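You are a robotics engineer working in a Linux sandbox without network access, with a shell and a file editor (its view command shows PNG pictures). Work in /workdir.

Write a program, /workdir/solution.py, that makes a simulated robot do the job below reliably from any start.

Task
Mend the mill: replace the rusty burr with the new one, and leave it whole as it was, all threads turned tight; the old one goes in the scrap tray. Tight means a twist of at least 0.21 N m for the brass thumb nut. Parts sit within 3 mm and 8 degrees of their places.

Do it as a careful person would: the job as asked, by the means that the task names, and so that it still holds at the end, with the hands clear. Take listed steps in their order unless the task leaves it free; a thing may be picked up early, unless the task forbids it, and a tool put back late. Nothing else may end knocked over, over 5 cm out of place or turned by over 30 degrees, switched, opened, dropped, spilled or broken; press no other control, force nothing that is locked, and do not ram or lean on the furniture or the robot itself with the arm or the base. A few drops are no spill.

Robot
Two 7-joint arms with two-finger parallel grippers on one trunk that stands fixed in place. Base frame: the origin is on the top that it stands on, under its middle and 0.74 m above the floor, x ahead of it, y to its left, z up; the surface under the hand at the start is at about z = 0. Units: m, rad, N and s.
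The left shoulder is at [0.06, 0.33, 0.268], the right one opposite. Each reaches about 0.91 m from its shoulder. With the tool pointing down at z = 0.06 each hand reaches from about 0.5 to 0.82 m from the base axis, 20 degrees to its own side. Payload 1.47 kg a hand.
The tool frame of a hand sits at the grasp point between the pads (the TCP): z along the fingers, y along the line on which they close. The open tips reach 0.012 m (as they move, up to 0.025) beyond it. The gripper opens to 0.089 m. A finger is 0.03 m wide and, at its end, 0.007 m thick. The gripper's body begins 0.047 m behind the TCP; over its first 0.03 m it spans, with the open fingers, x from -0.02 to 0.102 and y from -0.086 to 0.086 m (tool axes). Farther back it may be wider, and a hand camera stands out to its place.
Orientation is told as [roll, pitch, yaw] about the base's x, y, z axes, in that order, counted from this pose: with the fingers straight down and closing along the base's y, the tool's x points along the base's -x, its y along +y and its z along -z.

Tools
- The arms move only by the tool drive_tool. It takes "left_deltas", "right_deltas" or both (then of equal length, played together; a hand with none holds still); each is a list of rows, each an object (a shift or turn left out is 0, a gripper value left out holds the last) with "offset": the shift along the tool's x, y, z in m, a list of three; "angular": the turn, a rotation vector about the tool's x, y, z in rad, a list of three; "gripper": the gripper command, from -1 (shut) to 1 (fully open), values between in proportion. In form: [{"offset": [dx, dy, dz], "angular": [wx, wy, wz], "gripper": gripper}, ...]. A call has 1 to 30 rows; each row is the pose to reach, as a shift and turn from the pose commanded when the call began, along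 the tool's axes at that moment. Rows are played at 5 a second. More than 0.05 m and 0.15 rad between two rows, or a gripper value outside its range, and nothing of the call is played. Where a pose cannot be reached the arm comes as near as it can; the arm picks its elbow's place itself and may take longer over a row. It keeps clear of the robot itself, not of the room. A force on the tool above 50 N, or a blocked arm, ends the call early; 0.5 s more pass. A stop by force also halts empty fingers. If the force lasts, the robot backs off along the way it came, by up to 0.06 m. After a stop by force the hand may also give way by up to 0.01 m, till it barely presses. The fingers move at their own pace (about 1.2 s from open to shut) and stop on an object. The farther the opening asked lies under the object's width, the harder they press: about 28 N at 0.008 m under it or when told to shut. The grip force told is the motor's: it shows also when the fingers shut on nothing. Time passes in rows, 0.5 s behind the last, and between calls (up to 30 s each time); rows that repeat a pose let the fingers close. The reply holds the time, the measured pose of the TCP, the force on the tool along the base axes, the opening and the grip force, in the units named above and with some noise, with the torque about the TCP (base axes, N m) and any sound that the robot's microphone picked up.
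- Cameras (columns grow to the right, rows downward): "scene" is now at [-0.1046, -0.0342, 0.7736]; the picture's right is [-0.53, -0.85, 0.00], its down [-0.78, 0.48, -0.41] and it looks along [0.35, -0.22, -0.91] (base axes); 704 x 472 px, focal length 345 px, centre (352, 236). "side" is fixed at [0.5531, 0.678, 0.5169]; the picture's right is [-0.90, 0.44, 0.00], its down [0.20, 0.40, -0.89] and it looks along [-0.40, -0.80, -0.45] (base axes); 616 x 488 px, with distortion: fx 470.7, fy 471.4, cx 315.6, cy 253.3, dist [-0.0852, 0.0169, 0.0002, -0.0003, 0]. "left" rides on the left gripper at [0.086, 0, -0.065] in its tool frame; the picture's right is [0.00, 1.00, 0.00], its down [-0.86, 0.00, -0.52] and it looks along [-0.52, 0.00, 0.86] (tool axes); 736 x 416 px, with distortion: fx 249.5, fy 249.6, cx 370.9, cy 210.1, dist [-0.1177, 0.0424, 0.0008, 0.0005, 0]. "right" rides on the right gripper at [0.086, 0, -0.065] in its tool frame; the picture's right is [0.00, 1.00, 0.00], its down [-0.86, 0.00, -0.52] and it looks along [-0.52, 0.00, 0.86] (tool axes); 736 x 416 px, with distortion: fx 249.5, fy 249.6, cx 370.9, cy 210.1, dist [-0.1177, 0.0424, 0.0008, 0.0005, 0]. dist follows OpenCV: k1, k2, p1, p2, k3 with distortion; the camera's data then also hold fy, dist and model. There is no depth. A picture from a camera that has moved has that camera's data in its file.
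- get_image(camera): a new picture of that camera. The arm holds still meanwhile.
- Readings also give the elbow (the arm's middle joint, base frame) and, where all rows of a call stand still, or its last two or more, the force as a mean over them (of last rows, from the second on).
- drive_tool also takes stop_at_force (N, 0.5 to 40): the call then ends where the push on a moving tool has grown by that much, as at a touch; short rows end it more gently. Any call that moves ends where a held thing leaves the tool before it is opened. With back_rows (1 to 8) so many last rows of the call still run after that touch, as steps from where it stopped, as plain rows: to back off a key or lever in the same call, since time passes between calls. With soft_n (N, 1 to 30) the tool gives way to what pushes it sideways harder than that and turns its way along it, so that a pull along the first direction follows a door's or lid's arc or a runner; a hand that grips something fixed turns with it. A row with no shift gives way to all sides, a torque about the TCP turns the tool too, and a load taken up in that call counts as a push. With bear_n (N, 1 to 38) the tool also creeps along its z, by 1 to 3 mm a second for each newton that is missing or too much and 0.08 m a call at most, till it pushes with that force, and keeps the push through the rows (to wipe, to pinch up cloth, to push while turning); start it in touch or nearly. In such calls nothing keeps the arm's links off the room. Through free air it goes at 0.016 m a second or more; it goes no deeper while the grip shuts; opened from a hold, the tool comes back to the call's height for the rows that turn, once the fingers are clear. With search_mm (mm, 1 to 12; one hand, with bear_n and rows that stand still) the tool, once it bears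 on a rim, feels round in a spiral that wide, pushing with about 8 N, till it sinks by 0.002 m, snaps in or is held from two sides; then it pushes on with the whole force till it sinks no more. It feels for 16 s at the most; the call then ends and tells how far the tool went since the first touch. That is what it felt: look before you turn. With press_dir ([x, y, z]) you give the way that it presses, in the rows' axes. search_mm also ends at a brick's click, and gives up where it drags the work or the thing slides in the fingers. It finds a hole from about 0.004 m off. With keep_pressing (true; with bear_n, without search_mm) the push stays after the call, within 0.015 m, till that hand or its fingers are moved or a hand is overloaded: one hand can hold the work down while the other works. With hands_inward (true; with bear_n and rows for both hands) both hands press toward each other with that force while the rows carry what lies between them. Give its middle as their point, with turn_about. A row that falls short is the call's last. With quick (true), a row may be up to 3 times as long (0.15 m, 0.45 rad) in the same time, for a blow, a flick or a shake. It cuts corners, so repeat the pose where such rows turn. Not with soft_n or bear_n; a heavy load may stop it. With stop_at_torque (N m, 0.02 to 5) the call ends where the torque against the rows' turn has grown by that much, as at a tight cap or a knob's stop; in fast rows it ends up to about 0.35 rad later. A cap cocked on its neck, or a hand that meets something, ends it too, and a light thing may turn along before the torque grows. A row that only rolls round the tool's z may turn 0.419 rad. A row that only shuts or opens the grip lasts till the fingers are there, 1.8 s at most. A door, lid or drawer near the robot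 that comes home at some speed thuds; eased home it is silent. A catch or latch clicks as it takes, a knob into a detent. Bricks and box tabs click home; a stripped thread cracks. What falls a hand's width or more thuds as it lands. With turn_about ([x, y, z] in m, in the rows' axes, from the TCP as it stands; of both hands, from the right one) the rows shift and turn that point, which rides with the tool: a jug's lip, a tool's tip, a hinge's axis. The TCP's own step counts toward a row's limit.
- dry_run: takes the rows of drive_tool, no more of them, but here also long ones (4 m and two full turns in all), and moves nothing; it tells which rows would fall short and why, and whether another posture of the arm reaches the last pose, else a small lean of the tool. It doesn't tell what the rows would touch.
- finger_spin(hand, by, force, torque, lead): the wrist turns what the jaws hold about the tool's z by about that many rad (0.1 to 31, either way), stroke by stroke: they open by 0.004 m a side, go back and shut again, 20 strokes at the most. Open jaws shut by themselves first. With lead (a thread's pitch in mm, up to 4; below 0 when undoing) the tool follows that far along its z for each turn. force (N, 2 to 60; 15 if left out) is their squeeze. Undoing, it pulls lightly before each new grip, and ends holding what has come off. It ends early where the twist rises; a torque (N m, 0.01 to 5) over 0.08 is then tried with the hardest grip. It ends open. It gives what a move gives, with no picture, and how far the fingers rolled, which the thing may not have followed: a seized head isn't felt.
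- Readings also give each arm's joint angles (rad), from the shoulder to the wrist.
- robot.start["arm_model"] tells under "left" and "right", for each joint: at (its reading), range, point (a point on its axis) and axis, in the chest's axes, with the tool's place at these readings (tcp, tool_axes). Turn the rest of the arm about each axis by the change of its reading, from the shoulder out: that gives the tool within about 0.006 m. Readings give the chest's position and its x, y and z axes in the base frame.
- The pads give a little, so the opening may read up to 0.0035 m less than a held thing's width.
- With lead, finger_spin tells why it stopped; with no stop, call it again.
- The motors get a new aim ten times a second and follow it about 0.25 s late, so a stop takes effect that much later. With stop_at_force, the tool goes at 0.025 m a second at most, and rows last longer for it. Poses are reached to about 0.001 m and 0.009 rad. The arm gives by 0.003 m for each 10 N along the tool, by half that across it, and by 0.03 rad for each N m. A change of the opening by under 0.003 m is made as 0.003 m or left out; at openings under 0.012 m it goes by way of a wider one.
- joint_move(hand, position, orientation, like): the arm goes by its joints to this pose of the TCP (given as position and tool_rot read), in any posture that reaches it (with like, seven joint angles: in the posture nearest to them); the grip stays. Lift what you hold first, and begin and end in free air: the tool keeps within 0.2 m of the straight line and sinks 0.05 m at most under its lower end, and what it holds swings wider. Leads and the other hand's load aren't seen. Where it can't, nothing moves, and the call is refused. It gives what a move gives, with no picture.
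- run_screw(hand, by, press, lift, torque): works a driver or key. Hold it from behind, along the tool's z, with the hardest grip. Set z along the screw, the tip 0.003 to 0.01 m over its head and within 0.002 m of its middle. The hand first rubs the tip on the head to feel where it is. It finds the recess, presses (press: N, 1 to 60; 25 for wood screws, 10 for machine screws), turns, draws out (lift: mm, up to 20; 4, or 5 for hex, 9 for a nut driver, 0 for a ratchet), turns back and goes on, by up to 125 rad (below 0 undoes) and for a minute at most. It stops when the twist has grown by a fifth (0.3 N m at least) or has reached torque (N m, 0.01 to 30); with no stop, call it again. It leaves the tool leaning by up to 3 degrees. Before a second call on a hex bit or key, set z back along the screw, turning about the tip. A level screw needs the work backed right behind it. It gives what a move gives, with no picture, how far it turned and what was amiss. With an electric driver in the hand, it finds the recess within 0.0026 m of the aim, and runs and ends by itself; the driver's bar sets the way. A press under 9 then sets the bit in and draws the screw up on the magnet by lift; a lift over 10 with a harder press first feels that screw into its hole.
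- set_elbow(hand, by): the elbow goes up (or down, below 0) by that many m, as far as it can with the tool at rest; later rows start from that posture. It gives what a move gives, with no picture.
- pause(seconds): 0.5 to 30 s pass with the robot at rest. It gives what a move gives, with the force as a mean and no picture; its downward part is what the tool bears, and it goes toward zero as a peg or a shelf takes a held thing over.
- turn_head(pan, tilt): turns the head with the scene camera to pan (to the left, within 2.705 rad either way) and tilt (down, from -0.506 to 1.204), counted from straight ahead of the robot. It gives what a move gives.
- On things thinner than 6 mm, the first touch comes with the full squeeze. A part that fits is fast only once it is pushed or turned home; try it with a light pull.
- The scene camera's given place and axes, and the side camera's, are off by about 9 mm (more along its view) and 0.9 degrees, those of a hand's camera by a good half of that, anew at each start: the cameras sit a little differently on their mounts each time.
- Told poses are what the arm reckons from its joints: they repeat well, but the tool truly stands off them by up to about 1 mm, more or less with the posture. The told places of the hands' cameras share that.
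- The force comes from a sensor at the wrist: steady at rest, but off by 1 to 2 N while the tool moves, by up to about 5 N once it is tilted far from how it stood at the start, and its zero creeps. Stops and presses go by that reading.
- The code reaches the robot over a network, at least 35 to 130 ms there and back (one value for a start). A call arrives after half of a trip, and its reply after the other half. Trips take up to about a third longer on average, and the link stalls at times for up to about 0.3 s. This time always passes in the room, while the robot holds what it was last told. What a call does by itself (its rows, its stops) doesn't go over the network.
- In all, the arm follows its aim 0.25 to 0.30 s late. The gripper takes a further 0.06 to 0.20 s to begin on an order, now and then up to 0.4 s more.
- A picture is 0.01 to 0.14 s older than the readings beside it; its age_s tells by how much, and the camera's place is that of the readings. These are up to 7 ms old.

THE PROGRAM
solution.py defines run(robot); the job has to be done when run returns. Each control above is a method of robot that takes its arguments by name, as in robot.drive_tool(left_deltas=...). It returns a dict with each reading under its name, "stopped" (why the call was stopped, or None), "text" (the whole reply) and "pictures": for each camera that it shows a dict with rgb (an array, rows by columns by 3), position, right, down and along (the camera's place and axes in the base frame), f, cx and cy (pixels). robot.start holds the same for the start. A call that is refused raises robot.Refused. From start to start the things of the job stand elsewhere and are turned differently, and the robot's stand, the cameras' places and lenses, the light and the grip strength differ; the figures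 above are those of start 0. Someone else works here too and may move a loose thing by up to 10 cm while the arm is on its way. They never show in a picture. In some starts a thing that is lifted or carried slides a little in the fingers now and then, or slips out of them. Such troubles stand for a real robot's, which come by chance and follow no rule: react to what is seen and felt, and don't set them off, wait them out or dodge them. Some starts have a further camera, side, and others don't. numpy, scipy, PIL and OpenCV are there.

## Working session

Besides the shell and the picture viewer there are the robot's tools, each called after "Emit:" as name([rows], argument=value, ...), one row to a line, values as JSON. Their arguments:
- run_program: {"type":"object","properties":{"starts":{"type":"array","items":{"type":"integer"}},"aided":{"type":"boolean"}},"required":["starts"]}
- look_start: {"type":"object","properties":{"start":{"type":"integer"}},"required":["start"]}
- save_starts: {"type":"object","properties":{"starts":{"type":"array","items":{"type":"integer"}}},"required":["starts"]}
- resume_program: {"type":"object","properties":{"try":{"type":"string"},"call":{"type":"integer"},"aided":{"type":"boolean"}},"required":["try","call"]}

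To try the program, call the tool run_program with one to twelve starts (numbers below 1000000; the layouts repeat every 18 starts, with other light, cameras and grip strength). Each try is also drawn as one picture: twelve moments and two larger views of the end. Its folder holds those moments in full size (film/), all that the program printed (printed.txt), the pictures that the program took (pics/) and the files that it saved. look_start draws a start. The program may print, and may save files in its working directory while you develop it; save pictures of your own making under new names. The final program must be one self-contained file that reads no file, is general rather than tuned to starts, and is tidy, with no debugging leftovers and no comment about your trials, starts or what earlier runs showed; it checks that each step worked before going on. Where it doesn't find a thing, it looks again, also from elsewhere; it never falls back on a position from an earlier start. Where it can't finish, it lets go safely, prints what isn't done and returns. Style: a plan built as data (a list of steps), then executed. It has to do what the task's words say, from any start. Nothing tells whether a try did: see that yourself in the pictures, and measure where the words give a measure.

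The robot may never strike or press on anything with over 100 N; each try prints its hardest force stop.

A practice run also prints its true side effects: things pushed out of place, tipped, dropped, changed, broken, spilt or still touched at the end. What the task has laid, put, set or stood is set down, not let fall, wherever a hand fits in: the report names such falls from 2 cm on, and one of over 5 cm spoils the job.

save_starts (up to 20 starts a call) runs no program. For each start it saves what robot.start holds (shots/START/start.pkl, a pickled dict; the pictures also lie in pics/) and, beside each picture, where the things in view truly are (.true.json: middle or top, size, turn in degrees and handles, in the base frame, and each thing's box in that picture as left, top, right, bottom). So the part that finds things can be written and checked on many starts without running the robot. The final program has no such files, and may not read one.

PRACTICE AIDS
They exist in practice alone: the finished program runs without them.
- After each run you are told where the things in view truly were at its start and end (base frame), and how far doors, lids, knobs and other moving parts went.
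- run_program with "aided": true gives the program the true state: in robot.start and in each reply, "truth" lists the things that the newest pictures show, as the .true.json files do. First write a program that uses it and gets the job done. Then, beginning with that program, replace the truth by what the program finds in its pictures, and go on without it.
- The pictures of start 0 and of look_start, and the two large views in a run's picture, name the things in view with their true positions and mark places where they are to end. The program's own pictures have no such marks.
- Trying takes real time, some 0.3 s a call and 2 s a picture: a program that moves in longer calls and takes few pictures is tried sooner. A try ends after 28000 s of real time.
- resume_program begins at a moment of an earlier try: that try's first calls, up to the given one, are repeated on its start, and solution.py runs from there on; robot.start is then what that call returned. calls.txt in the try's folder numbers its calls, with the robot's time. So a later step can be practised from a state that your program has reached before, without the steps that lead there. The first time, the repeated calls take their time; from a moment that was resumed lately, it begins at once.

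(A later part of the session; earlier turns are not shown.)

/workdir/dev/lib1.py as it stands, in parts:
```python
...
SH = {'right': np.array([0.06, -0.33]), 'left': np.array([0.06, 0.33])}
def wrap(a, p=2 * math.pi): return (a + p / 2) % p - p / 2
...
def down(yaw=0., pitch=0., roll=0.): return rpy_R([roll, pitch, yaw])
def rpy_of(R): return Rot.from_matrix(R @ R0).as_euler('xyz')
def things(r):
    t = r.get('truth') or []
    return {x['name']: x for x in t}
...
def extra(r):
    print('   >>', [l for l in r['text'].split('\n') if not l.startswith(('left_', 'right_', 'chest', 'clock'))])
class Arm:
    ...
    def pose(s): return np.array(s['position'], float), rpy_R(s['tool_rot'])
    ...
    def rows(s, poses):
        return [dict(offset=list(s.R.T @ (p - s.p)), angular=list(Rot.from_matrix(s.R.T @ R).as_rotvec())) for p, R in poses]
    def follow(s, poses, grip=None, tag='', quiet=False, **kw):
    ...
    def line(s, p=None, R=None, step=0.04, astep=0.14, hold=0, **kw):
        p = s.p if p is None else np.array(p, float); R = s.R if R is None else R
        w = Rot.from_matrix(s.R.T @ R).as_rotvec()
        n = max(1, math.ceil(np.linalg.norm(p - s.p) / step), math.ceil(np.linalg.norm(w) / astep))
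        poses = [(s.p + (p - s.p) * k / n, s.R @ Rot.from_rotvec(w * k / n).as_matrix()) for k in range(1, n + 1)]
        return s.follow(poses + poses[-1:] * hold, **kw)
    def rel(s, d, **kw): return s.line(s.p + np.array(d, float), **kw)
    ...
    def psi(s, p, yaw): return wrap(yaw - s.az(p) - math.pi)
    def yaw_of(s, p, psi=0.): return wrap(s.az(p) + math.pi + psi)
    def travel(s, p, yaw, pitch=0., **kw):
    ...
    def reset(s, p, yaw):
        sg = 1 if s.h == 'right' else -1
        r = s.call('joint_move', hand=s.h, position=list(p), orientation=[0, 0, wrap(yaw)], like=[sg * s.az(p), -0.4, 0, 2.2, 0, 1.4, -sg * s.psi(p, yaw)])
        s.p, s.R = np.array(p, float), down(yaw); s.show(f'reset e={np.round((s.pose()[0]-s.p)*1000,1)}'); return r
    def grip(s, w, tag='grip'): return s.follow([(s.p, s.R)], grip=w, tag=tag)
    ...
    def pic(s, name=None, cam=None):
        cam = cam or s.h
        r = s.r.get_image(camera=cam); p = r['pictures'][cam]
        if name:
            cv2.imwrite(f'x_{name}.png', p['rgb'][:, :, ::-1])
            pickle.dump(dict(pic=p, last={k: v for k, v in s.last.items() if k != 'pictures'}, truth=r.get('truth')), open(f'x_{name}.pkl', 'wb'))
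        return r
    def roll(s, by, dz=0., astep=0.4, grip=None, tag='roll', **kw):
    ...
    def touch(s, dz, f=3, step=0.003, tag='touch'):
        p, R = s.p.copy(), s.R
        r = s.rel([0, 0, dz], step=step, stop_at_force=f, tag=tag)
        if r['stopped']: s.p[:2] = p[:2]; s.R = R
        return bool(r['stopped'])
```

```bash
cd /workdir && cat > dev/e11.py <<'E'
import io, contextlib, traceback, sys
OUT = sys.stdout
def run(robot):
    buf = io.StringIO()
    try:
        with contextlib.redirect_stdout(buf): msg = body(robot)
    except Exception as e: msg = 'EXC ' + repr(e)[:150]; buf.write(traceback.format_exc())
    print(msg)
    open('log.txt', 'w').write(buf.getvalue())
def body(robot):
    a = Arm(robot, 'right'); l = Arm(robot, 'left')
    T = things(robot.start); N = [0]
    NAME = dict(nut='brass thumb nut', crank='mill crank', old='rusty burr', new='new burr', mill='coffee mill', tray='scrap tray')
    def see(tag, *ks):
        N[0] += 1; t = things(a.pic(f'{N[0]:03d}_{tag}')); T.update(t); p, R = a.pose()
        for k in ks:
            x = t.get(NAME[k])
            print('  SEE', N[0], tag, k, *( [x['centre'], 'rel', np.round(R.T @ (x['centre'] - p) * 1000).astype(int).tolist(), 'yaw', x['yaw'], 'relyaw', round(math.degrees(wrap(math.radians(x['yaw']) - rpy_of(R)[2]))), 'tilt', x['tilt']] if x else ['not seen']), 'w', a['width'])
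    def yaw(k): return math.radians(T[NAME[k]]['yaw'])
    def at(k):
        c = np.array(T[NAME[k]]['centre'][:2])
        return c - 0.0385 * np.array([math.cos(yaw(k)), math.sin(yaw(k))]) if k == 'crank' else c
    def reach(poses): return 'every row is in reach' in robot.dry_run(right_deltas=a.rows(poses))['text']
    def spot(*others):
        best = None
        for x in np.arange(0.15, 0.56, 0.02):
            for y in np.arange(-0.66, 0.1, 0.02):
                p = np.array([x, y]); r = np.linalg.norm(p - SH['right'])
                if not 0.28 < r < 0.5: continue
                d = [np.linalg.norm(p - at('mill')) - 0.09, np.linalg.norm(p - at('tray')) - 0.06, np.linalg.norm(p - at('new')) - 0.02, np.linalg.norm(p) - 0.07, 0.5 * (0.0 - y) + 0.05 if x > 0.38 else 1, y + 0.76]
                d += [np.linalg.norm(p - o) - 0.04 for o in others]
                s = min(min(d), 0.14) - 0.05 * np.linalg.norm(p - at('mill'))
                if best is None or s > best[0]: best = (s, p)
        return best[1]
    def up(z=0.25): a.line([a.p[0], a.p[1], max(z, a.p[2])], quiet=True)
    def over(p, y, z=0.25, pitch=0., **kw): up(); a.travel([p[0], p[1], z], y, pitch, **kw)
    def lift(k):
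        a.grip(0); see(k + '_grip', k); a.touch(0.03, 10, 0.006); see(k + '_up', k); up(); see(k + '_up2', k)
        return a['width'] > 0.015
    def put(k, p, y, z, w, pitch=0.):
        over(p, y, pitch=pitch); see(k + '_carried', k); a.line([*p, z + 0.012]); see(k + '_low', k); a.touch(-0.03); a.grip(w); a.rel([0, 0, 0.04]); see(k + '_put', k); up()
    def best_yaw(p):
        ys = [a.yaw_of(p, s) for s in np.arange(-2, 2.01, 0.25)]
        def sc(y):
            R = down(y); pts = [p + (R @ [u, v, 0])[:2] for u, v in ((0.1, 0.04), (0.1, -0.04), (0, 0.08), (0, -0.08))]
            return min(0.17, min(np.linalg.norm(q - at('mill')) for q in pts)) - 0.01 * abs(a.psi(p, y))
        return max(ys, key=sc)
    def fetch(k, z, w):
        for n in range(4):
            p = at(k); pitch = 0.
            y = best_yaw(p) if k != 'crank' else (yaw(k) + math.pi if abs(a.psi(p, yaw(k) + math.pi)) < 2.4 else yaw(k))
            if np.linalg.norm(p - SH['right']) < 0.19:
                y = a.yaw_of(p); st = SH['right'] + (p - SH['right']) * 0.25 / np.linalg.norm(p - SH['right'])
                over(st, y, grip=w); a.reset([*st, 0.25], y)
                for pitch in (-0.3, -0.45, -0.6, -0.75, -0.9):
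                    R = down(y, pitch); c = np.array([*p, z - 0.016]) - 0.016 * R[:, 2]
                    ok = reach([(c - d * R[:, 2], R) for d in (0.16, 0.12, 0.08, 0.04, 0)]); print('lean', pitch, ok)
                    if ok: break
                a.line(c - 0.16 * R[:, 2], R)
            else:
                over(p, y, grip=w); R = a.R; c = np.array([*p, z])
            see(k + '_far', k)
            if np.linalg.norm(at(k) - p) > 0.004: continue
            a.line(c - 0.11 * R[:, 2]); see(k + '_mid', k)
            if np.linalg.norm(at(k) - p) > 0.004: continue
            a.line(c - 0.05 * R[:, 2]); see(k + '_near', k)
            if np.linalg.norm(at(k) - p) > 0.004: a.line(c - 0.16 * R[:, 2]); continue
            a.line(c, stop_at_force=8); see(k + '_at', k)
            if pitch:
                a.grip(0); see(k + '_grip', k); a.line(c - 0.16 * R[:, 2]); see(k + '_up', k)
                q = spot(at('nut'), at('crank')); put(k, q, a.yaw_of(q), c[2], 0.05, pitch)
                a.reset([*q, 0.27], a.yaw_of(q)); continue
            if lift(k): return True
        return False
    l.line([l.p[0], l.p[1], 0.44]); l.travel([0.3, 0.5, 0.44], l.yaw_of([0.3, 0.5], l.psi(l.p, 0)))
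    a.line([a.p[0], a.p[1], 0.40])
    a.reset([0.40, -0.25, 0.38], math.pi)
    for i, (x, y, w) in enumerate([(0.40, -0.25, math.pi), (0.36, -0.5, math.pi - 0.5), (0.36, 0.05, math.pi + 0.3)]):
        a.travel([x, y, 0.38], w); see(f's{i}')
    M = lambda z: [*at('mill'), z]
    a.travel(M(0.30), a.yaw_of(at('mill'), 2.0), grip=0.05); see('m0', 'mill')
    a.travel(M(0.23), a.yaw_of(at('mill'), 2.0)); see('m1', 'mill')
    a.travel(M(0.23), a.yaw_of(at('mill'), 0)); see('m2', 'mill')
    a.travel(M(0.23), a.yaw_of(at('mill'), -2.7), grip=0.042); see('m3', 'mill')
    m = at('mill'); my = yaw('mill')
    a.line(M(0.18), stop_at_force=8); see('m4', 'mill')
    tot = 0; P = 0.00125
    for i in range(11):
        a.grip(0.0)
        if i == 0: see('nut_grip', 'nut'); a.roll(0.2, astep=0.02); a.roll(5.2, P * 5.2 / 6.283)
        else: a.roll(5.4, P * 5.4 / 6.283)
        tot += 5.4
        if tot > 30:
            z = a.p[2]
            if not a.touch(0.005, 4, 0.002, 'pull'): break
            a.line([*m, z], quiet=True)
        a.grip(0.04); a.roll(-5.4)
    print('TOT', tot); see('nut_free', 'nut', 'mill')
    if not lift('nut'): return 'nut lost'
    q = spot(); put('nut', q, a.yaw_of(q), 0.026, 0.05)
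    m = at('mill'); cy = my + math.pi if abs(a.psi(m, my + math.pi)) < 2.4 else my
    over(m, cy, grip=0.05); see('nonut', 'mill', 'crank'); a.line(M(0.21)); see('nonut2', 'mill', 'crank'); a.line(M(0.167), stop_at_force=8); see('crank_at', 'crank')
    if not lift('crank'): return 'crank lost'
    q = spot(at('nut')); put('crank', q, a.yaw_of(q, 1.0), 0.026, 0.05)
    over(at('mill'), a.yaw_of(at('mill')), grip=0.04); see('nocrank', 'mill', 'old'); a.line(M(0.2)); see('nocrank2', 'mill', 'old'); a.line(M(0.15), stop_at_force=8); see('old_at', 'old')
    a.grip(0); see('old_grip', 'old'); a.touch(0.08, 10, 0.01); see('old_up', 'old')
    if a['width'] < 0.015: return 'old lost'
    over(at('tray'), a.yaw_of(at('tray'))); see('tray', 'tray', 'old')
    put('old', at('tray'), best_yaw(at('tray')), 0.06, 0.05)
    if not fetch('new', 0.056, 0.05): return 'new lost'
    m = at('mill'); y = a.yaw_of(m); y += wrap(yaw('mill') - yaw('new') + rpy_of(a.R)[2] - y, math.pi / 3)
    def seat(k, y, z0, z1, off):
        over(at('mill'), y); see(k + '_over', k, 'mill'); a.line([*(a.p[:2] + at('mill') - at(k)), z0]); see(k + '_over2', k, 'mill')
        a.touch(z1 - z0 - 0.005, 4, 0.004); see(k + '_in', k, 'mill')
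        if a.p[2] > z1 + off:
            r = a.follow([(a.p, a.R)] * 3, bear_n=5, search_mm=3); extra(r)
            a.touch(z1 - a.p[2] - 0.005, 4, 0.004); see(k + '_in2', k, 'mill')
        if a.p[2] > z1 + off: return False
        a.grip(0.05); see(k + '_open', k); a.line([*a.p[:2], 0.21]); see(k + '_seated', k, 'mill'); return True
    if not seat('new', y, 0.23, 0.15, 0.006): return 'new not seated'
    if not fetch('crank', 0.027, 0.05): return 'crank lost 2'
    y = yaw('mill') + wrap(yaw('new') - yaw('mill'), math.pi / 3) - yaw('crank') + rpy_of(a.R)[2]
    print('crank psi', a.psi(m, y))
    if not seat('crank', y, 0.2, 0.1666, 0.004): return 'crank not seated'
    if not fetch('nut', 0.027, 0.045): return 'nut lost 2'
    over(at('mill'), a.yaw_of(m, 2.7)); see('nut_over', 'nut', 'mill'); a.line([*(a.p[:2] + at('mill') - at('nut')), 0.205]); see('nut_over2', 'nut', 'mill')
    a.line([*a.p[:2], 0.197]); a.touch(-0.02, 3, 0.002); see('nut_on', 'nut')
    p, R = a.p.copy(), a.R
    a.follow([(a.p, a.R)] * 5, bear_n=3, tag='bear'); a.R = R; a.p[:2] = p[:2]
    a.roll(-5.4, astep=0.3, bear_n=3); see('nut_started', 'nut')
    z = a.p[2]
    if not a.touch(0.004, 4, 0.002, 'pull'): return 'nut not started'
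    a.line([*p[:2], z])
    for i in range(9):
        a.grip(0.04); a.roll(a.psi(m, 0) * 0 + 2.7 - a.psi(m, rpy_of(a.R)[2])); a.grip(0)
        r = a.roll(-5.4, -P * 5.4 / 6.283, astep=0.4 if i < 4 else 0.12, stop_at_torque=0.1)
        if r['stopped']: break
    see('nut_seat', 'nut', 'crank', 'mill'); print('STROKES', i, a.psi(m, rpy_of(a.R)[2]))
    a.grip(0.04); a.roll(1.0 - a.psi(m, rpy_of(a.R)[2])); a.grip(0)
    r = a.roll(-0.6, astep=0.02, stop_at_torque=0.33); extra(r)
    a.grip(0.05); up(); see('end', 'nut', 'crank', 'new', 'mill')
    return 'done'
E
cat dev/lib1.py dev/e11.py > solution.py
```

```text
(no output)
```

Emit:
run_program(starts=[0,1,2,3,5,8,9,10,12,13,15,16], aided=true)

```text
start 0: the program ran to its end; ended at 363 s after 239 calls; force stops 0; side effects: none; picture: runs/012_start0/film.png
truly, at the start (base frame, m): coffee mill middle [0.198, -0.071, 0.083], turned -47.0 degrees; new burr middle [0.274, -0.233, 0.029], turned -103.0 degrees; mill crank middle [0.225, -0.099, 0.161], turned -47.0 degrees; brass thumb nut middle [0.198, -0.071, 0.162], turned -47.0 degrees; rusty burr middle [0.198, -0.071, 0.123], turned -47.0 degrees; scrap top [0.24, -0.49, 0.004], turned -90.0 degrees; leaflet middle [0.533, 0.096, 0.133], turned -97.0 degrees; scrap tray middle [0.24, -0.49, 0.013], turned -90.0 degrees
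truly, at the end (base frame, m): coffee mill middle [0.198, -0.071, 0.083], turned -47.0 degrees; new burr middle [0.198, -0.071, 0.123], turned 10.0 degrees; mill crank middle [0.224, -0.099, 0.161], turned -48.0 degrees; brass thumb nut middle [0.198, -0.071, 0.162], turned -105.0 degrees; rusty burr middle [0.24, -0.49, 0.033], turned -154.0 degrees; scrap top [0.24, -0.49, 0.004], turned -90.0 degrees; leaflet middle [0.533, 0.096, 0.133], turned -97.0 degrees
done

start 1: the program ran to its end; ended at 159 s after 105 calls; force stops 0; side effects: cm rusty is still touched; picture: runs/012_start1/film.png
truly, at the start (base frame, m): coffee mill middle [0.293, 0.072, 0.083], turned -88.0 degrees; new burr middle [0.421, -0.06, 0.029], turned 48.0 degrees; mill crank middle [0.294, 0.033, 0.161], turned -88.0 degrees; brass thumb nut middle [0.293, 0.072, 0.162], turned -88.0 degrees; rusty burr middle [0.293, 0.072, 0.123], turned -88.0 degrees; scrap top [0.34, -0.24, 0.004], turned -90.0 degrees; scrap tray middle [0.34, -0.24, 0.013], turned -90.0 degrees; leaflet middle [0.525, 0.313, 0.133], turned -92.0 degrees
truly, at the end (base frame, m): coffee mill middle [0.293, 0.072, 0.083], turned -88.0 degrees; new burr middle [0.421, -0.06, 0.029], turned 48.0 degrees; mill crank middle [0.487, -0.391, 0.021], turned -126.0 degrees; brass thumb nut middle [0.53, -0.179, 0.009], turned 82.0 degrees; rusty burr middle [0.293, 0.072, 0.129], turned -90.0 degrees; scrap top [0.34, -0.24, 0.004], turned -90.0 degrees; leaflet middle [0.525, 0.313, 0.133], turned -92.0 degrees; scrap tray middle [0.34, -0.24, 0.013], turned -90.0 degrees
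old lost

start 2: the program ran to its end; ended at 372 s after 239 calls; force stops 0; side effects: none; picture: runs/012_start2/film.png
truly, at the start (base frame, m): coffee mill middle [0.383, -0.267, 0.083], turned -77.0 degrees; new burr middle [0.249, -0.294, 0.029], turned 53.0 degrees; mill crank middle [0.392, -0.305, 0.161], turned -77.0 degrees; brass thumb nut middle [0.383, -0.267, 0.162], turned -77.0 degrees; rusty burr middle [0.383, -0.267, 0.123], turned -77.0 degrees; scrap top [0.34, -0.49, 0.004], turned -90.0 degrees; leaflet middle [0.587, 0.058, 0.133], turned -103.0 degrees; scrap tray middle [0.34, -0.49, 0.013], turned -90.0 degrees
truly, at the end (base frame, m): coffee mill middle [0.383, -0.267, 0.083], turned -77.0 degrees; new burr middle [0.383, -0.267, 0.123], turned 105.0 degrees; mill crank middle [0.391, -0.305, 0.161], turned -77.0 degrees; brass thumb nut middle [0.383, -0.267, 0.162], turned -133.0 degrees; rusty burr middle [0.34, -0.489, 0.033], turned -147.0 degrees; scrap top [0.34, -0.49, 0.004], turned -90.0 degrees; scrap tray middle [0.34, -0.49, 0.013], turned -90.0 degrees; leaflet middle [0.587, 0.058, 0.133], turned -103.0 degrees
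done

start 3: the program ran to its end; ended at 379 s after 240 calls; force stops 0; side effects: none; picture: runs/012_start3/film.png
truly, at the start (base frame, m): coffee mill middle [0.188, 0.016, 0.083], turned -92.0 degrees; new burr middle [0.308, -0.008, 0.029], turned 117.0 degrees; mill crank middle [0.187, -0.023, 0.161], turned -92.0 degrees; brass thumb nut middle [0.188, 0.016, 0.162], turned -92.0 degrees; rusty burr middle [0.188, 0.016, 0.123], turned -92.0 degrees; scrap top [0.336, -0.176, 0.004], turned -146.0 degrees; scrap tray middle [0.336, -0.176, 0.013], turned -146.0 degrees
truly, at the end (base frame, m): coffee mill middle [0.188, 0.016, 0.083], turned -91.0 degrees; new burr middle [0.223, 0.003, 0.131], turned -119.0 degrees; mill crank middle [0.442, -0.307, 0.016], turned -10.0 degrees; brass thumb nut middle [0.188, 0.016, 0.162], turned -144.0 degrees; rusty burr middle [0.335, -0.176, 0.033], turned -142.0 degrees; scrap top [0.336, -0.176, 0.004], turned -146.0 degrees; scrap tray middle [0.336, -0.176, 0.013], turned -146.0 degrees; leaflet middle [0.546, 0.463, 0.133], turned -88.0 degrees
done

start 5: the program ran to its end; ended at 373 s after 241 calls; force stops 0; side effects: none; picture: runs/012_start5/film.png
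truly, at the start (base frame, m): coffee mill middle [0.313, -0.21, 0.083], turned -142.0 degrees; new burr middle [0.257, -0.413, 0.029], turned 84.0 degrees; mill crank middle [0.283, -0.234, 0.161], turned -142.0 degrees; brass thumb nut middle [0.313, -0.21, 0.162], turned -142.0 degrees; rusty burr middle [0.313, -0.21, 0.123], turned -142.0 degrees; scrap top [0.29, -0.54, 0.004], turned -90.0 degrees; leaflet middle [0.583, -0.025, 0.133], turned -83.0 degrees; scrap tray middle [0.29, -0.54, 0.013], turned -90.0 degrees
truly, at the end (base frame, m): coffee mill middle [0.313, -0.21, 0.083], turned -142.0 degrees; new burr middle [0.314, -0.209, 0.123], turned 159.0 degrees; mill crank middle [0.283, -0.233, 0.161], turned -142.0 degrees; brass thumb nut middle [0.313, -0.21, 0.162], turned 144.0 degrees; rusty burr middle [0.291, -0.54, 0.033], turned 152.0 degrees; scrap top [0.29, -0.54, 0.004], turned -90.0 degrees; leaflet middle [0.583, -0.025, 0.133], turned -83.0 degrees; scrap tray middle [0.29, -0.54, 0.013], turned -90.0 degrees
done

start 8: the program ran to its end; ended at 366 s after 237 calls; force stops 0; side effects: none; picture: runs/012_start8/film.png
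truly, at the start (base frame, m): coffee mill middle [0.118, -0.13, 0.083], turned -100.0 degrees; new burr middle [0.25, -0.256, 0.029], turned 115.0 degrees; mill crank middle [0.111, -0.168, 0.161], turned -100.0 degrees; brass thumb nut middle [0.118, -0.13, 0.162], turned -100.0 degrees; rusty burr middle [0.118, -0.13, 0.123], turned -100.0 degrees; scrap top [0.24, -0.39, 0.004], turned -90.0 degrees; scrap tray middle [0.24, -0.39, 0.013], turned -90.0 degrees
truly, at the end (base frame, m): coffee mill middle [0.118, -0.13, 0.083], turned -100.0 degrees; new burr middle [0.118, -0.13, 0.123], turned -159.0 degrees; mill crank middle [0.111, -0.168, 0.161], turned -101.0 degrees; brass thumb nut middle [0.118, -0.13, 0.162], turned -106.0 degrees; rusty burr middle [0.241, -0.389, 0.033], turned 168.0 degrees; scrap top [0.24, -0.39, 0.004], turned -90.0 degrees; scrap tray middle [0.24, -0.39, 0.013], turned -90.0 degrees
done

start 9: the program ran to its end; ended at 401 s after 267 calls; force stops 0; side effects: none; picture: runs/012_start9/film.png
truly, at the start (base frame, m): coffee mill middle [0.219, -0.236, 0.083], turned -61.0 degrees; new burr middle [0.184, -0.436, 0.029], turned 61.0 degrees; mill crank middle [0.238, -0.27, 0.161], turned -61.0 degrees; brass thumb nut middle [0.219, -0.236, 0.162], turned -61.0 degrees; rusty burr middle [0.219, -0.236, 0.123], turned -61.0 degrees; scrap top [0.33, -0.442, 0.004], turned 84.0 degrees; scrap tray middle [0.33, -0.442, 0.013], turned 84.0 degrees; leaflet middle [0.487, 0.097, 0.133], turned -78.0 degrees
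truly, at the end (base frame, m): coffee mill middle [0.219, -0.237, 0.083], turned -60.0 degrees; new burr middle [0.219, -0.236, 0.123], turned 120.0 degrees; mill crank middle [0.237, -0.27, 0.161], turned -62.0 degrees; brass thumb nut middle [0.219, -0.237, 0.162], turned -122.0 degrees; rusty burr middle [0.331, -0.442, 0.033], turned -113.0 degrees; scrap top [0.33, -0.442, 0.004], turned 84.0 degrees; scrap tray middle [0.33, -0.442, 0.013], turned 84.0 degrees
done

start 10: the program ran to its end; ended at 371 s after 238 calls; force stops 0; side effects: none; picture: runs/012_start10/film.png
truly, at the start (base frame, m): coffee mill middle [0.22, -0.151, 0.083], turned -85.0 degrees; new burr middle [0.297, -0.397, 0.029], turned -163.0 degrees; mill crank middle [0.224, -0.19, 0.161], turned -85.0 degrees; brass thumb nut middle [0.22, -0.151, 0.162], turned -85.0 degrees; rusty burr middle [0.22, -0.151, 0.123], turned -85.0 degrees; scrap top [0.396, -0.268, 0.004], turned 124.0 degrees; scrap tray middle [0.396, -0.268, 0.013], turned 124.0 degrees; leaflet middle [0.618, 0.123, 0.133], turned -110.0 degrees
truly, at the end (base frame, m): coffee mill middle [0.22, -0.152, 0.083], turned -85.0 degrees; new burr middle [0.22, -0.151, 0.123], turned -86.0 degrees; mill crank middle [0.222, -0.189, 0.161], turned -87.0 degrees; brass thumb nut middle [0.22, -0.152, 0.162], turned -147.0 degrees; rusty burr middle [0.397, -0.267, 0.033], turned -136.0 degrees; scrap top [0.396, -0.268, 0.004], turned 124.0 degrees; scrap tray middle [0.396, -0.268, 0.013], turned 124.0 degrees
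done

start 12: the program ran to its end; ended at 338 s after 233 calls; force stops 0; side effects: none; picture: runs/012_start12/film.png
truly, at the start (base frame, m): coffee mill middle [0.251, 0.067, 0.083], turned -48.0 degrees; new burr middle [0.387, 0.093, 0.029], turned -99.0 degrees; mill crank middle [0.277, 0.038, 0.161], turned -48.0 degrees; brass thumb nut middle [0.251, 0.067, 0.162], turned -48.0 degrees; rusty burr middle [0.251, 0.067, 0.123], turned -48.0 degrees; scrap top [0.34, -0.14, 0.004], turned -90.0 degrees; scrap tray middle [0.34, -0.14, 0.013], turned -90.0 degrees
truly, at the end (base frame, m): coffee mill middle [0.251, 0.067, 0.083], turned -48.0 degrees; new burr middle [0.252, 0.067, 0.123], turned -47.0 degrees; mill crank middle [0.277, 0.038, 0.161], turned -49.0 degrees; brass thumb nut middle [0.251, 0.067, 0.162], turned -51.0 degrees; rusty burr middle [0.341, -0.14, 0.033], turned -136.0 degrees; scrap top [0.34, -0.14, 0.004], turned -90.0 degrees; scrap tray middle [0.34, -0.14, 0.013], turned -90.0 degrees; leaflet middle [0.493, 0.463, 0.133], turned -97.0 degrees
done

start 13: the program ran to its end; ended at 403 s after 276 calls; force stops 0; side effects: none; picture: runs/012_start13/film.png
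truly, at the start (base frame, m): coffee mill middle [0.214, -0.029, 0.083], turned -98.0 degrees; new burr middle [0.171, -0.249, 0.029], turned -81.0 degrees; mill crank middle [0.208, -0.068, 0.161], turned -98.0 degrees; brass thumb nut middle [0.214, -0.029, 0.162], turned -98.0 degrees; rusty burr middle [0.214, -0.029, 0.123], turned -98.0 degrees; scrap top [0.24, -0.49, 0.004], turned -90.0 degrees; leaflet middle [0.479, 0.213, 0.133], turned -90.0 degrees; scrap tray middle [0.24, -0.49, 0.013], turned -90.0 degrees
truly, at the end (base frame, m): coffee mill middle [0.214, -0.029, 0.083], turned -98.0 degrees; new burr middle [0.214, -0.028, 0.123], turned -32.0 degrees; mill crank middle [0.214, -0.067, 0.161], turned -90.0 degrees; brass thumb nut middle [0.214, -0.029, 0.162], turned -129.0 degrees; rusty burr middle [0.24, -0.49, 0.033], turned 161.0 degrees; scrap top [0.24, -0.49, 0.004], turned -90.0 degrees; leaflet middle [0.479, 0.213, 0.133], turned -90.0 degrees
done

start 15: the program ran to its end; ended at 266 s after 197 calls; force stops 0; side effects: none; picture: runs/012_start15/film.png
truly, at the start (base frame, m): coffee mill middle [0.229, 0.06, 0.083], turned -105.0 degrees; new burr middle [0.394, 0.186, 0.029], turned -110.0 degrees; mill crank middle [0.219, 0.023, 0.161], turned -105.0 degrees; brass thumb nut middle [0.229, 0.06, 0.162], turned -105.0 degrees; rusty burr middle [0.229, 0.06, 0.123], turned -105.0 degrees; scrap top [0.29, -0.19, 0.004], turned -90.0 degrees; scrap tray middle [0.29, -0.19, 0.013], turned -90.0 degrees
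truly, at the end (base frame, m): coffee mill middle [0.229, 0.06, 0.083], turned -105.0 degrees; new burr middle [0.229, 0.06, 0.123], turned -105.0 degrees; mill crank middle [0.545, 0.031, 0.021], turned -176.0 degrees; brass thumb nut middle [0.491, -0.18, 0.009], turned 62.0 degrees; rusty burr middle [0.291, -0.19, 0.033], turned -140.0 degrees; scrap top [0.29, -0.19, 0.004], turned -90.0 degrees; leaflet middle [0.46, 0.543, 0.133], turned -107.0 degrees; scrap tray middle [0.29, -0.19, 0.013], turned -90.0 degrees
crank lost 2

start 16: the program ran to its end; ended at 359 s after 237 calls; force stops 0; side effects: none; picture: runs/012_start16/film.png
truly, at the start (base frame, m): coffee mill middle [0.375, -0.208, 0.083], turned -93.0 degrees; new burr middle [0.329, -0.336, 0.029], turned -113.0 degrees; mill crank middle [0.373, -0.246, 0.161], turned -93.0 degrees; brass thumb nut middle [0.375, -0.208, 0.162], turned -93.0 degrees; rusty burr middle [0.375, -0.208, 0.123], turned -93.0 degrees; scrap top [0.29, -0.44, 0.004], turned -90.0 degrees; scrap tray middle [0.29, -0.44, 0.013], turned -90.0 degrees
truly, at the end (base frame, m): coffee mill middle [0.375, -0.21, 0.083], turned -95.0 degrees; new burr middle [0.375, -0.209, 0.123], turned 27.0 degrees; mill crank middle [0.371, -0.248, 0.161], turned -96.0 degrees; brass thumb nut middle [0.375, -0.21, 0.162], turned -99.0 degrees; rusty burr middle [0.291, -0.44, 0.033], turned -139.0 degrees; scrap top [0.29, -0.44, 0.004], turned -90.0 degrees; scrap tray middle [0.29, -0.44, 0.013], turned -90.0 degrees
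done
```

```bash
cd /workdir/runs; for d in 012_*; do echo $d $(cat $d/printed.txt); done
```

```text
012_start0 done
012_start1 old lost
012_start10 done
012_start12 done
012_start13 done
012_start15 crank lost 2
012_start16 done
012_start2 done
012_start3 done
012_start5 done
012_start8 done
012_start9 done
```

```bash
cd /workdir/runs; for s in 0 1 2 3 5 8 9 10 12 13 15 16; do echo "== $s"; grep -i -o "stopped in.*\|left the.*\|slip.*" 012_start$s/log.txt | sed 's/row [0-9]*//' | cut -c1-75 | sort | uniq -c | sort -rn | awk '{$1=$1};1' | tr '\n' ';' | cut -c1-400; echo; done; echo; grep -n "old_at" -A8 012_start1/log.txt | sed 's/, /,/g' | cut -c1-260
```

```text
== 0
7 stopped in (right hand): the force on the tool changed by as muc;2 stopped in (right hand): the torque grew by the amount asked; t;2 stopped in (right hand): the force on the tool changed by as mu;1 stopped in (right hand): the torque grew by the amount asked; the commande;

== 1
3 stopped in (right hand): the force on the tool changed by as muc;1 stopped in (right hand): the held thing left the tool; the comma;

== 2
9 stopped in (right hand): the force on the tool changed by as muc;2 stopped in (right hand): the torque grew by the amount asked; t;1 stopped in (right hand): the torque grew by the amount asked; the commande;1 stopped in (right hand): the force on the tool changed by as mu;1 stopped in (right hand): it sank and bears again, or is held from two side;1 stopped in (right hand): it sank and bears ag

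== 3
7 stopped in (right hand): the force on the tool changed by as muc;2 stopped in (right hand): the torque grew by the amount asked; t;1 stopped in (right hand): the torque grew by the amount asked; the commande;1 stopped in (right hand): the held thing left the tool; the comma;1 stopped in (right hand): the held thing left the tool; the comm;1 stopped in (right hand): the force on the tool changed 

== 5
7 stopped in (right hand): the force on the tool changed by as muc;2 stopped in (right hand): the force on the tool changed by as mu;1 stopped in (right hand): the torque grew by the amount asked; the commande;1 stopped in (right hand): the torque grew by the amount asked; th;1 stopped in (right hand): the torque grew by the amount asked; t;

== 8
7 stopped in (right hand): the force on the tool changed by as muc;2 stopped in (right hand): the torque grew by the amount asked; t;2 stopped in (right hand): the force on the tool changed by as mu;1 stopped in (right hand): the torque grew by the amount asked; the commande;1 stopped in (right hand): it sank and bears again, or is held from two side;1 stopped in (right hand): it sank and bears ag

== 9
8 stopped in (right hand): the force on the tool changed by as muc;2 stopped in (right hand): the torque grew by the amount asked; t;2 stopped in (right hand): the force on the tool changed by as mu;1 stopped in (right hand): the torque grew by the amount asked; the commande;

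== 10
7 stopped in (right hand): the force on the tool changed by as muc;2 stopped in (right hand): the force on the tool changed by as mu;1 stopped in (right hand): the torque grew by the amount asked; the commande;1 stopped in (right hand): the torque grew by the amount asked; th;1 stopped in (right hand): the torque grew by the amount asked; t;

== 12
6 stopped in (right hand): the force on the tool changed by as muc;2 stopped in (right hand): the torque grew by the amount asked; t;2 stopped in (right hand): the force on the tool changed by as mu;1 stopped in (right hand): the torque grew by the amount asked; the commande;

== 13
7 stopped in (right hand): the force on the tool changed by as muc;2 stopped in (right hand): the force on the tool changed by as mu;1 stopped in (right hand): the torque grew by the amount asked; the commande;1 stopped in (right hand): the torque grew by the amount asked; th;1 stopped in (right hand): the torque grew by the amount asked; t;

== 15
4 stopped in (right hand): the force on the tool changed by as muc;2 stopped in (right hand): the held thing left the tool; the comma;1 stopped in (right hand): the force on the tool changed by as mu;

== 16
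7 stopped in (right hand): the force on the tool changed by as muc;2 stopped in (right hand): the torque grew by the amount asked; t;2 stopped in (right hand): the force on the tool changed by as mu;1 stopped in (right hand): the torque grew by the amount asked; the commande;1 stopped in (right hand): it sank and bears again, or is held from two side;1 stopped in (right hand): it sank and bears ag


92:  SEE 28 old_at old [0.292,0.072,0.123] rel [-1,-1,26] yaw -88.0 relyaw 32 tilt 0 w 0.0396
93-[156.9] grip e=[-0.2  0.3  0.7] p=[0.2928,0.0723,0.1507] r=[-0.004,-0.002,-2.096] F=[0.2,0.4,0.9] T=[-0.04,0.0,0.01] w=0.0231 gf=27.7 q37=0.555,0.044 
94-  SEE 29 old_grip old [0.292,0.072,0.123] rel [-1,0,28] yaw -88.0 relyaw 32 tilt 0 w 0.0231
95-[158.8] touch e=[  0.3  -0.1 -51.8] p=[0.2933,0.0719,0.1782] r=[-0.004,-0.002,-2.096] F=[-0.1,0.0,-1.8] T=[0.0,-0.01,0.01] w=0.0148 gf=27.8 q37=0.557,0.019 stopped in row 3 (right hand): the held thing left the tool; the comma
96-  SEE 30 old_up old [0.293,0.072,0.129] rel [0,0,49] yaw -90.0 relyaw 30 tilt 0 w 0.0148
```

```bash
cd /workdir/runs; grep "SEE" 012_start3/log.txt | grep -v " mill \[" | sed 's/, /,/g; s/  SEE //' | cut -c1-120
```

```text
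9 nut_grip nut [0.188,0.016,0.162] rel [0,0,18] yaw -92.0 relyaw 173 tilt 0 w 0.0297
10 nut_free nut [0.188,0.016,0.177] rel [0,0,17] yaw -142.0 relyaw 173 tilt 0 w 0.0297
11 nut_grip nut [0.188,0.016,0.177] rel [0,0,16] yaw -142.0 relyaw 173 tilt 0 w 0.0297
12 nut_up nut [0.188,0.016,0.207] rel [0,0,17] yaw -142.0 relyaw 173 tilt 0 w 0.0297
13 nut_up2 nut [0.188,0.016,0.234] rel [0,0,16] yaw -142.0 relyaw 173 tilt 0 w 0.0297
14 nut_carried nut [0.53,-0.24,0.233] rel [0,-1,17] yaw 4.0 relyaw 173 tilt 0 w 0.0297
15 nut_low nut [0.53,-0.24,0.021] rel [0,0,17] yaw 4.0 relyaw 173 tilt 0 w 0.0297
16 nut_put nut [0.53,-0.24,0.009] rel [0,0,57] yaw 4.0 relyaw 173 tilt 0 w 0.0497
17 nonut crank [0.187,-0.024,0.158] rel [-40,0,91] yaw -92.0 relyaw 0 tilt 6 w 0.0497
18 nonut2 crank [0.187,-0.024,0.158] rel [-41,1,52] yaw -92.0 relyaw 0 tilt 6 w 0.0497
19 crank_at crank [0.187,-0.024,0.158] rel [-40,0,9] yaw -92.0 relyaw 0 tilt 6 w 0.0497
20 crank_grip crank [0.187,-0.024,0.158] rel [-40,0,9] yaw -91.0 relyaw 1 tilt 6 w 0.0333
21 crank_up crank [0.187,-0.024,0.188] rel [-40,0,9] yaw -91.0 relyaw 1 tilt 6 w 0.0333
22 crank_up2 crank [0.186,-0.025,0.241] rel [-41,0,9] yaw -91.0 relyaw 1 tilt 6 w 0.0333
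23 crank_carried crank [0.323,-0.41,0.241] rel [-40,0,9] yaw -132.0 relyaw 0 tilt 6 w 0.0333
24 crank_low crank [0.322,-0.41,0.029] rel [-41,-1,9] yaw -132.0 relyaw 0 tilt 6 w 0.0333
25 crank_put crank [0.324,-0.409,0.021] rel [-39,0,45] yaw -132.0 relyaw 0 tilt 0 w 0.0497
26 nocrank old [0.188,0.016,0.123] rel [0,-1,127] yaw -91.0 relyaw 19 tilt 0 w 0.0395
27 nocrank2 old [0.188,0.016,0.123] rel [0,-1,76] yaw -91.0 relyaw 19 tilt 0 w 0.0395
28 old_at old [0.188,0.016,0.123] rel [-1,0,27] yaw -91.0 relyaw 19 tilt 0 w 0.0395
29 old_grip old [0.188,0.016,0.123] rel [-1,0,27] yaw -87.0 relyaw 23 tilt 0 w 0.022
30 old_up old [0.188,0.015,0.203] rel [-1,0,27] yaw -87.0 relyaw 23 tilt 0 w 0.022
31 tray tray [0.336,-0.176,0.013] rel [0,0,237] yaw -146.0 relyaw 5 tilt 0 w 0.022
31 tray old [0.335,-0.176,0.223] rel [-1,0,27] yaw -128.0 relyaw 23 tilt 0 w 0.022
32 old_carried old [0.335,-0.175,0.222] rel [-1,-1,28] yaw -142.0 relyaw 23 tilt 0 w 0.022
33 old_low old [0.335,-0.176,0.045] rel [-1,0,27] yaw -142.0 relyaw 23 tilt 0 w 0.022
34 old_put old [0.335,-0.176,0.033] rel [-1,0,67] yaw -142.0 relyaw 23 tilt 0 w 0.05
35 new_far new [0.308,-0.008,0.029] rel [0,1,221] yaw 117.0 relyaw -58 tilt 0 w 0.05
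36 new_mid new [0.308,-0.008,0.029] rel [0,1,137] yaw 117.0 relyaw -58 tilt 0 w 0.05
37 new_near new [0.308,-0.008,0.029] rel [0,0,77] yaw 117.0 relyaw -58 tilt 0 w 0.05
38 new_at new [0.308,-0.008,0.029] rel [0,0,27] yaw 117.0 relyaw -58 tilt 0 w 0.05
39 new_grip new [0.308,-0.008,0.029] rel [0,0,27] yaw 117.0 relyaw -58 tilt 0 w 0.0231
40 new_up new [0.308,-0.007,0.058] rel [0,0,28] yaw 117.0 relyaw -58 tilt 0 w 0.0231
41 new_up2 new [0.308,-0.008,0.222] rel [0,0,28] yaw 117.0 relyaw -58 tilt 0 w 0.0231
42 new_over new [0.223,0.004,0.132] rel [-11,35,119] yaw -117.0 relyaw -23 tilt 67 w 0.0
43 new_over2 new [0.223,0.004,0.132] rel [-20,72,98] yaw -117.0 relyaw -23 tilt 67 w 0.0
44 new_in new [0.223,0.004,0.132] rel [-20,72,16] yaw -116.0 relyaw -22 tilt 66 w 0.0
45 new_open new [0.224,0.004,0.132] rel [-22,75,17] yaw -116.0 relyaw -23 tilt 67 w 0.0493
46 new_seated new [0.223,0.003,0.131] rel [-21,72,79] yaw -119.0 relyaw -25 tilt 67 w 0.05
47 crank_far crank [0.324,-0.409,0.021] rel [37,-1,229] yaw -132.0 relyaw -180 tilt 0 w 0.0504
48 crank_mid crank [0.324,-0.409,0.021] rel [38,-1,116] yaw -132.0 relyaw -180 tilt 0 w 0.0504
49 crank_near crank [0.324,-0.409,0.021] rel [38,-1,56] yaw -132.0 relyaw -180 tilt 0 w 0.0504
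50 crank_at crank [0.324,-0.409,0.021] rel [39,0,6] yaw -132.0 relyaw -180 tilt 0 w 0.0504
51 crank_grip crank [0.324,-0.409,0.021] rel [39,0,7] yaw -131.0 relyaw -179 tilt 0 w 0.0333
52 crank_up crank [0.324,-0.409,0.051] rel [38,-1,6] yaw -131.0 relyaw -179 tilt 0 w 0.0333
53 crank_up2 crank [0.323,-0.409,0.244] rel [39,0,6] yaw -131.0 relyaw -179 tilt 0 w 0.0333
54 crank_over crank [0.44,-0.311,0.015] rel [-9,-78,234] yaw -9.0 relyaw -105 tilt 90 w 0.0
55 crank_over2 crank [0.442,-0.307,0.016] rel [328,-259,185] yaw -10.0 relyaw -106 tilt 81 w 0.0
56 crank_in crank [0.442,-0.307,0.016] rel [328,-259,146] yaw -10.0 relyaw -106 tilt 81 w 0.0
57 crank_open crank [0.442,-0.307,0.016] rel [328,-259,146] yaw -10.0 relyaw -106 tilt 81 w 0.05
58 crank_seated crank [0.442,-0.307,0.016] rel [328,-259,195] yaw -10.0 relyaw -106 tilt 81 w 0.05
59 nut_far nut [0.53,-0.24,0.009] rel [0,0,242] yaw 4.0 relyaw 173 tilt 0 w 0.0451
60 nut_mid nut [0.53,-0.24,0.009] rel [0,1,128] yaw 4.0 relyaw 173 tilt 0 w 0.0451
61 nut_near nut [0.53,-0.24,0.009] rel [0,0,68] yaw 4.0 relyaw 173 tilt 0 w 0.0451
62 nut_at nut [0.53,-0.24,0.009] rel [0,-1,17] yaw 4.0 relyaw 173 tilt 0 w 0.0451
63 nut_grip nut [0.53,-0.24,0.009] rel [0,-1,18] yaw 4.0 relyaw 173 tilt 0 w 0.0297
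64 nut_up nut [0.53,-0.24,0.039] rel [0,-1,18] yaw 4.0 relyaw 173 tilt 0 w 0.0297
65 nut_up2 nut [0.53,-0.239,0.232] rel [1,-1,17] yaw 4.0 relyaw 173 tilt 0 w 0.0297
66 nut_over nut [0.188,0.015,0.232] rel [0,0,18] yaw -143.0 relyaw 173 tilt 0 w 0.0297
67 nut_over2 nut [0.188,0.016,0.186] rel [0,0,19] yaw -143.0 relyaw 173 tilt 0 w 0.0297
68 nut_on nut [0.188,0.016,0.17] rel [0,0,18] yaw -143.0 relyaw 173 tilt 0 w 0.0297
69 nut_started nut [0.188,0.016,0.169] rel [0,0,18] yaw -93.0 relyaw 172 tilt 0 w 0.0297
70 nut_seat nut [0.188,0.016,0.163] rel [0,0,18] yaw -127.0 relyaw 115 tilt 0 w 0.0297
70 nut_seat crank [0.442,-0.307,0.016] rel [404,-75,164] yaw -10.0 relyaw -128 tilt 81 w 0.0297
71 end nut [0.188,0.016,0.162] rel [0,0,88] yaw -144.0 relyaw -73 tilt 0 w 0.0504
71 end crank [0.442,-0.307,0.016] rel [-390,133,233] yaw -10.0 relyaw 61 tilt 81 w 0.0504
71 end new [0.223,0.003,0.131] rel [-24,29,119] yaw -119.0 relyaw -48 tilt 67 w 0.0504
```

```bash
cd /workdir/runs; grep -h -B2 -A1 "held thing left" 012_start3/log.txt 012_start15/log.txt | sed 's/, /,/g' | cut -c1-210; echo; grep "SEE" 012_start15/log.txt | grep -v " mill \[" | sed 's/, /,/g; s/  SEE //' | cut -c1-120 | tail -14; echo; grep "SEE" 012_start13/log.txt | grep -v " mill \[" | sed 's/, /,/g; s/  SEE //' | cut -c1-120 | sed -n '27,62p'; head -5 012_start3/calls.txt | cut -c1-200
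```

```text
  SEE 40 new_up new [0.308,-0.007,0.058] rel [0,0,28] yaw 117.0 relyaw -58 tilt 0 w 0.0231
  SEE 41 new_up2 new [0.308,-0.008,0.222] rel [0,0,28] yaw 117.0 relyaw -58 tilt 0 w 0.0231
[212.9]  e=[-0.1  0.7  0.4] p=[0.1879,0.0167,0.2504] r=[0.004,0.002,-1.639] F=[-0.1,-0.1,0.0] T=[0.01,-0.01,0.0] w=0.0 gf=12.2 q37=0.435,-0.436 stopped in row 13 (right hand): the held thing left the tool; the 
  SEE 42 new_over new [0.223,0.004,0.132] rel [-11,35,119] yaw -117.0 relyaw -23 tilt 67 w 0.0
--
  SEE 53 crank_up2 crank [0.323,-0.409,0.244] rel [39,0,6] yaw -131.0 relyaw -179 tilt 0 w 0.0333
crank psi 2.972322953104401
[245.3]  e=[   3.6 -118.8   -0.5] p=[0.3638,-0.3279,0.2495] r=[0.0,0.003,1.679] F=[-0.6,-0.2,0.3] T=[0.03,-0.08,0.01] w=0.0 gf=11.0 q37=0.194,1.361 stopped in row 7 (right hand): the held thing left the tool; t
  SEE 54 crank_over crank [0.44,-0.311,0.015] rel [-9,-78,234] yaw -9.0 relyaw -105 tilt 90 w 0.0
--
[194.5] touch e=[-0.1  0.3  0. ] p=[0.3939,0.1863,0.086] r=[-0.005,0.003,-2.148] F=[-0.2,0.2,-1.8] T=[-0.03,-0.01,0.0] w=0.0232 gf=28.2 q37=0.407,0.182 
  SEE 40 new_up new [0.393,0.186,0.059] rel [-1,0,27] yaw -109.0 relyaw 14 tilt 0 w 0.0232
[196.4]  e=[ 0.1  0.  -0.2] p=[0.3941,0.186,0.2498] r=[-0.005,0.003,-2.148] F=[-0.4,0.1,0.2] T=[-0.01,-0.05,0.01] w=0.0 gf=21.7 q37=0.449,0.129 stopped in row 5 (right hand): the held thing left the tool; the c
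  SEE 41 new_up2 new [0.396,0.184,0.029] rel [-1,4,221] yaw -96.0 relyaw 27 tilt 0 w 0.0
--
[239.5] touch e=[-0.3  0.1  0.3] p=[0.4099,-0.36,0.0573] r=[0.002,-0.004,0.89] F=[-0.3,0.0,-1.2] T=[0.04,-0.08,0.01] w=0.0333 gf=28.1 q37=0.171,2.147 
  SEE 59 crank_up crank [0.386,-0.391,0.051] rel [39,-1,6] yaw -129.0 relyaw -180 tilt 0 w 0.0333
[241.1]  e=[ -0.5  -0.  -30. ] p=[0.4097,-0.3601,0.22] r=[-0.002,-0.004,0.89] F=[-0.1,-0.5,-0.6] T=[0.09,0.0,0.01] w=0.0 gf=15.0 q37=0.147,2.107 stopped in row 5 (right hand): the held thing left the tool; the 
  SEE 60 crank_up2 crank [0.43,-0.356,0.016] rel [-15,-13,204] yaw -153.0 relyaw 156 tilt 81 w 0.0

56 crank_near crank [0.386,-0.39,0.021] rel [39,0,56] yaw -129.0 relyaw -180 tilt 0 w 0.0499
57 crank_at crank [0.386,-0.39,0.021] rel [39,0,6] yaw -129.0 relyaw -180 tilt 0 w 0.0499
58 crank_grip crank [0.386,-0.39,0.021] rel [39,0,6] yaw -129.0 relyaw -180 tilt 0 w 0.0333
59 crank_up crank [0.386,-0.391,0.051] rel [39,-1,6] yaw -129.0 relyaw -180 tilt 0 w 0.0333
60 crank_up2 crank [0.43,-0.356,0.016] rel [-15,-13,204] yaw -153.0 relyaw 156 tilt 81 w 0.0
61 crank_far crank [0.43,-0.356,0.016] rel [-37,0,235] yaw -153.0 relyaw 0 tilt 81 w 0.0496
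62 crank_mid crank [0.43,-0.356,0.016] rel [-37,-1,121] yaw -153.0 relyaw 0 tilt 81 w 0.0496
63 crank_near crank [0.43,-0.356,0.016] rel [-38,0,61] yaw -153.0 relyaw 0 tilt 81 w 0.0496
64 crank_at crank [0.43,-0.356,0.016] rel [-39,0,11] yaw -153.0 relyaw 0 tilt 81 w 0.0496
65 crank_grip crank [0.437,-0.369,0.014] rel [-37,14,13] yaw -153.0 relyaw 0 tilt 90 w 0.0141
66 crank_up crank [0.437,-0.368,0.044] rel [-37,14,13] yaw -153.0 relyaw 0 tilt 90 w 0.0141
67 crank_up2 crank [0.437,-0.368,0.238] rel [-37,14,12] yaw -153.0 relyaw 0 tilt 90 w 0.0141
68 crank_far crank [0.547,0.02,0.025] rel [237,-296,224] yaw -178.0 relyaw -25 tilt 26 w 0.0496
69 crank_far crank [0.545,0.031,0.021] rel [-39,-11,229] yaw -176.0 relyaw 2 tilt 0 w 0.0496

34 old_put old [0.24,-0.49,0.033] rel [0,1,67] yaw 161.0 relyaw 23 tilt 0 w 0.0501
35 new_far new [0.171,-0.249,0.029] rel [4,0,186] yaw -81.0 relyaw 63 tilt 0 w 0.0501
36 new_mid new [0.171,-0.249,0.029] rel [4,0,136] yaw -81.0 relyaw 63 tilt 0 w 0.0501
37 new_near new [0.171,-0.249,0.029] rel [3,0,77] yaw -81.0 relyaw 63 tilt 0 w 0.0501
38 new_at new [0.171,-0.249,0.029] rel [3,1,26] yaw -81.0 relyaw 63 tilt 0 w 0.0501
39 new_grip new [0.171,-0.249,0.029] rel [3,1,26] yaw -76.0 relyaw 68 tilt 0 w 0.0225
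40 new_up new [0.209,-0.221,0.181] rel [4,0,27] yaw -76.0 relyaw 68 tilt 0 w 0.0225
41 new_carried new [0.405,-0.378,0.224] rel [3,-1,26] yaw -120.0 relyaw 68 tilt 0 w 0.0225
42 new_low new [0.405,-0.378,0.04] rel [3,0,27] yaw -120.0 relyaw 68 tilt 0 w 0.0225
43 new_put new [0.406,-0.378,0.029] rel [16,-2,64] yaw -120.0 relyaw 68 tilt 0 w 0.0501
44 new_far new [0.406,-0.378,0.029] rel [0,1,221] yaw -120.0 relyaw 68 tilt 0 w 0.0501
45 new_mid new [0.406,-0.378,0.029] rel [-1,0,137] yaw -120.0 relyaw 68 tilt 0 w 0.0501
46 new_near new [0.387,-0.339,0.029] rel [-24,-36,77] yaw -116.0 relyaw 72 tilt 0 w 0.0501
47 new_far new [0.366,-0.294,0.029] rel [-23,-45,221] yaw -112.0 relyaw 70 tilt 0 w 0.0501
48 new_far new [0.366,-0.294,0.029] rel [0,0,220] yaw -112.0 relyaw 61 tilt 0 w 0.0501
49 new_mid new [0.366,-0.294,0.029] rel [0,0,136] yaw -112.0 relyaw 61 tilt 0 w 0.0501
50 new_near new [0.366,-0.294,0.029] rel [0,-1,77] yaw -112.0 relyaw 61 tilt 0 w 0.0501
51 new_at new [0.366,-0.294,0.029] rel [0,0,26] yaw -112.0 relyaw 61 tilt 0 w 0.0501
52 new_grip new [0.366,-0.294,0.029] rel [0,0,26] yaw -112.0 relyaw 61 tilt 0 w 0.0231
53 new_up new [0.366,-0.294,0.059] rel [0,0,27] yaw -112.0 relyaw 61 tilt 0 w 0.0231
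54 new_up2 new [0.365,-0.294,0.223] rel [0,0,26] yaw -112.0 relyaw 61 tilt 0 w 0.0231
55 new_over new [0.214,-0.03,0.223] rel [-1,0,27] yaw -38.0 relyaw 61 tilt 0 w 0.0231
56 new_over2 new [0.213,-0.029,0.202] rel [-1,0,28] yaw -38.0 relyaw 61 tilt 0 w 0.0231
57 new_in new [0.214,-0.029,0.123] rel [-1,0,27] yaw -31.0 relyaw 68 tilt 0 w 0.0225
58 new_open new [0.214,-0.029,0.123] rel [-1,0,27] yaw -32.0 relyaw 67 tilt 0 w 0.0501
59 new_seated new [0.214,-0.029,0.123] rel [0,0,87] yaw -32.0 relyaw 67 tilt 0 w 0.0501
60 crank_far crank [0.536,-0.275,0.021] rel [39,-1,228] yaw -112.0 relyaw -180 tilt 0 w 0.0501
61 crank_mid crank [0.536,-0.275,0.021] rel [39,0,115] yaw -112.0 relyaw 180 tilt 0 w 0.0501
62 crank_near crank [0.536,-0.275,0.021] rel [39,0,56] yaw -112.0 relyaw 180 tilt 0 w 0.0501
63 crank_at crank [0.536,-0.275,0.021] rel [38,0,5] yaw -112.0 relyaw 180 tilt 0 w 0.0501
64 crank_grip crank [0.535,-0.275,0.021] rel [39,0,6] yaw -112.0 relyaw 180 tilt 0 w 0.0333
65 crank_up crank [0.536,-0.275,0.051] rel [39,0,6] yaw -112.0 relyaw 180 tilt 0 w 0.0333
66 crank_up2 crank [0.536,-0.276,0.244] rel [39,0,6] yaw -112.0 relyaw 180 tilt 0 w 0.0333
67 crank_over crank [0.212,-0.068,0.244] rel [39,1,6] yaw -92.0 relyaw 180 tilt 0 w 0.0333
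68 crank_over2 crank [0.213,-0.067,0.194] rel [39,0,5] yaw -92.0 relyaw 180 tilt 0 w 0.0333
69 crank_in crank [0.213,-0.067,0.161] rel [39,1,6] yaw -92.0 relyaw 180 tilt 0 w 0.0333
1 1.0 s drive_tool
2 4.1 s drive_tool
3 5.0 s drive_tool
4 8.8 s joint_move
5 9.6 s drive_tool
```

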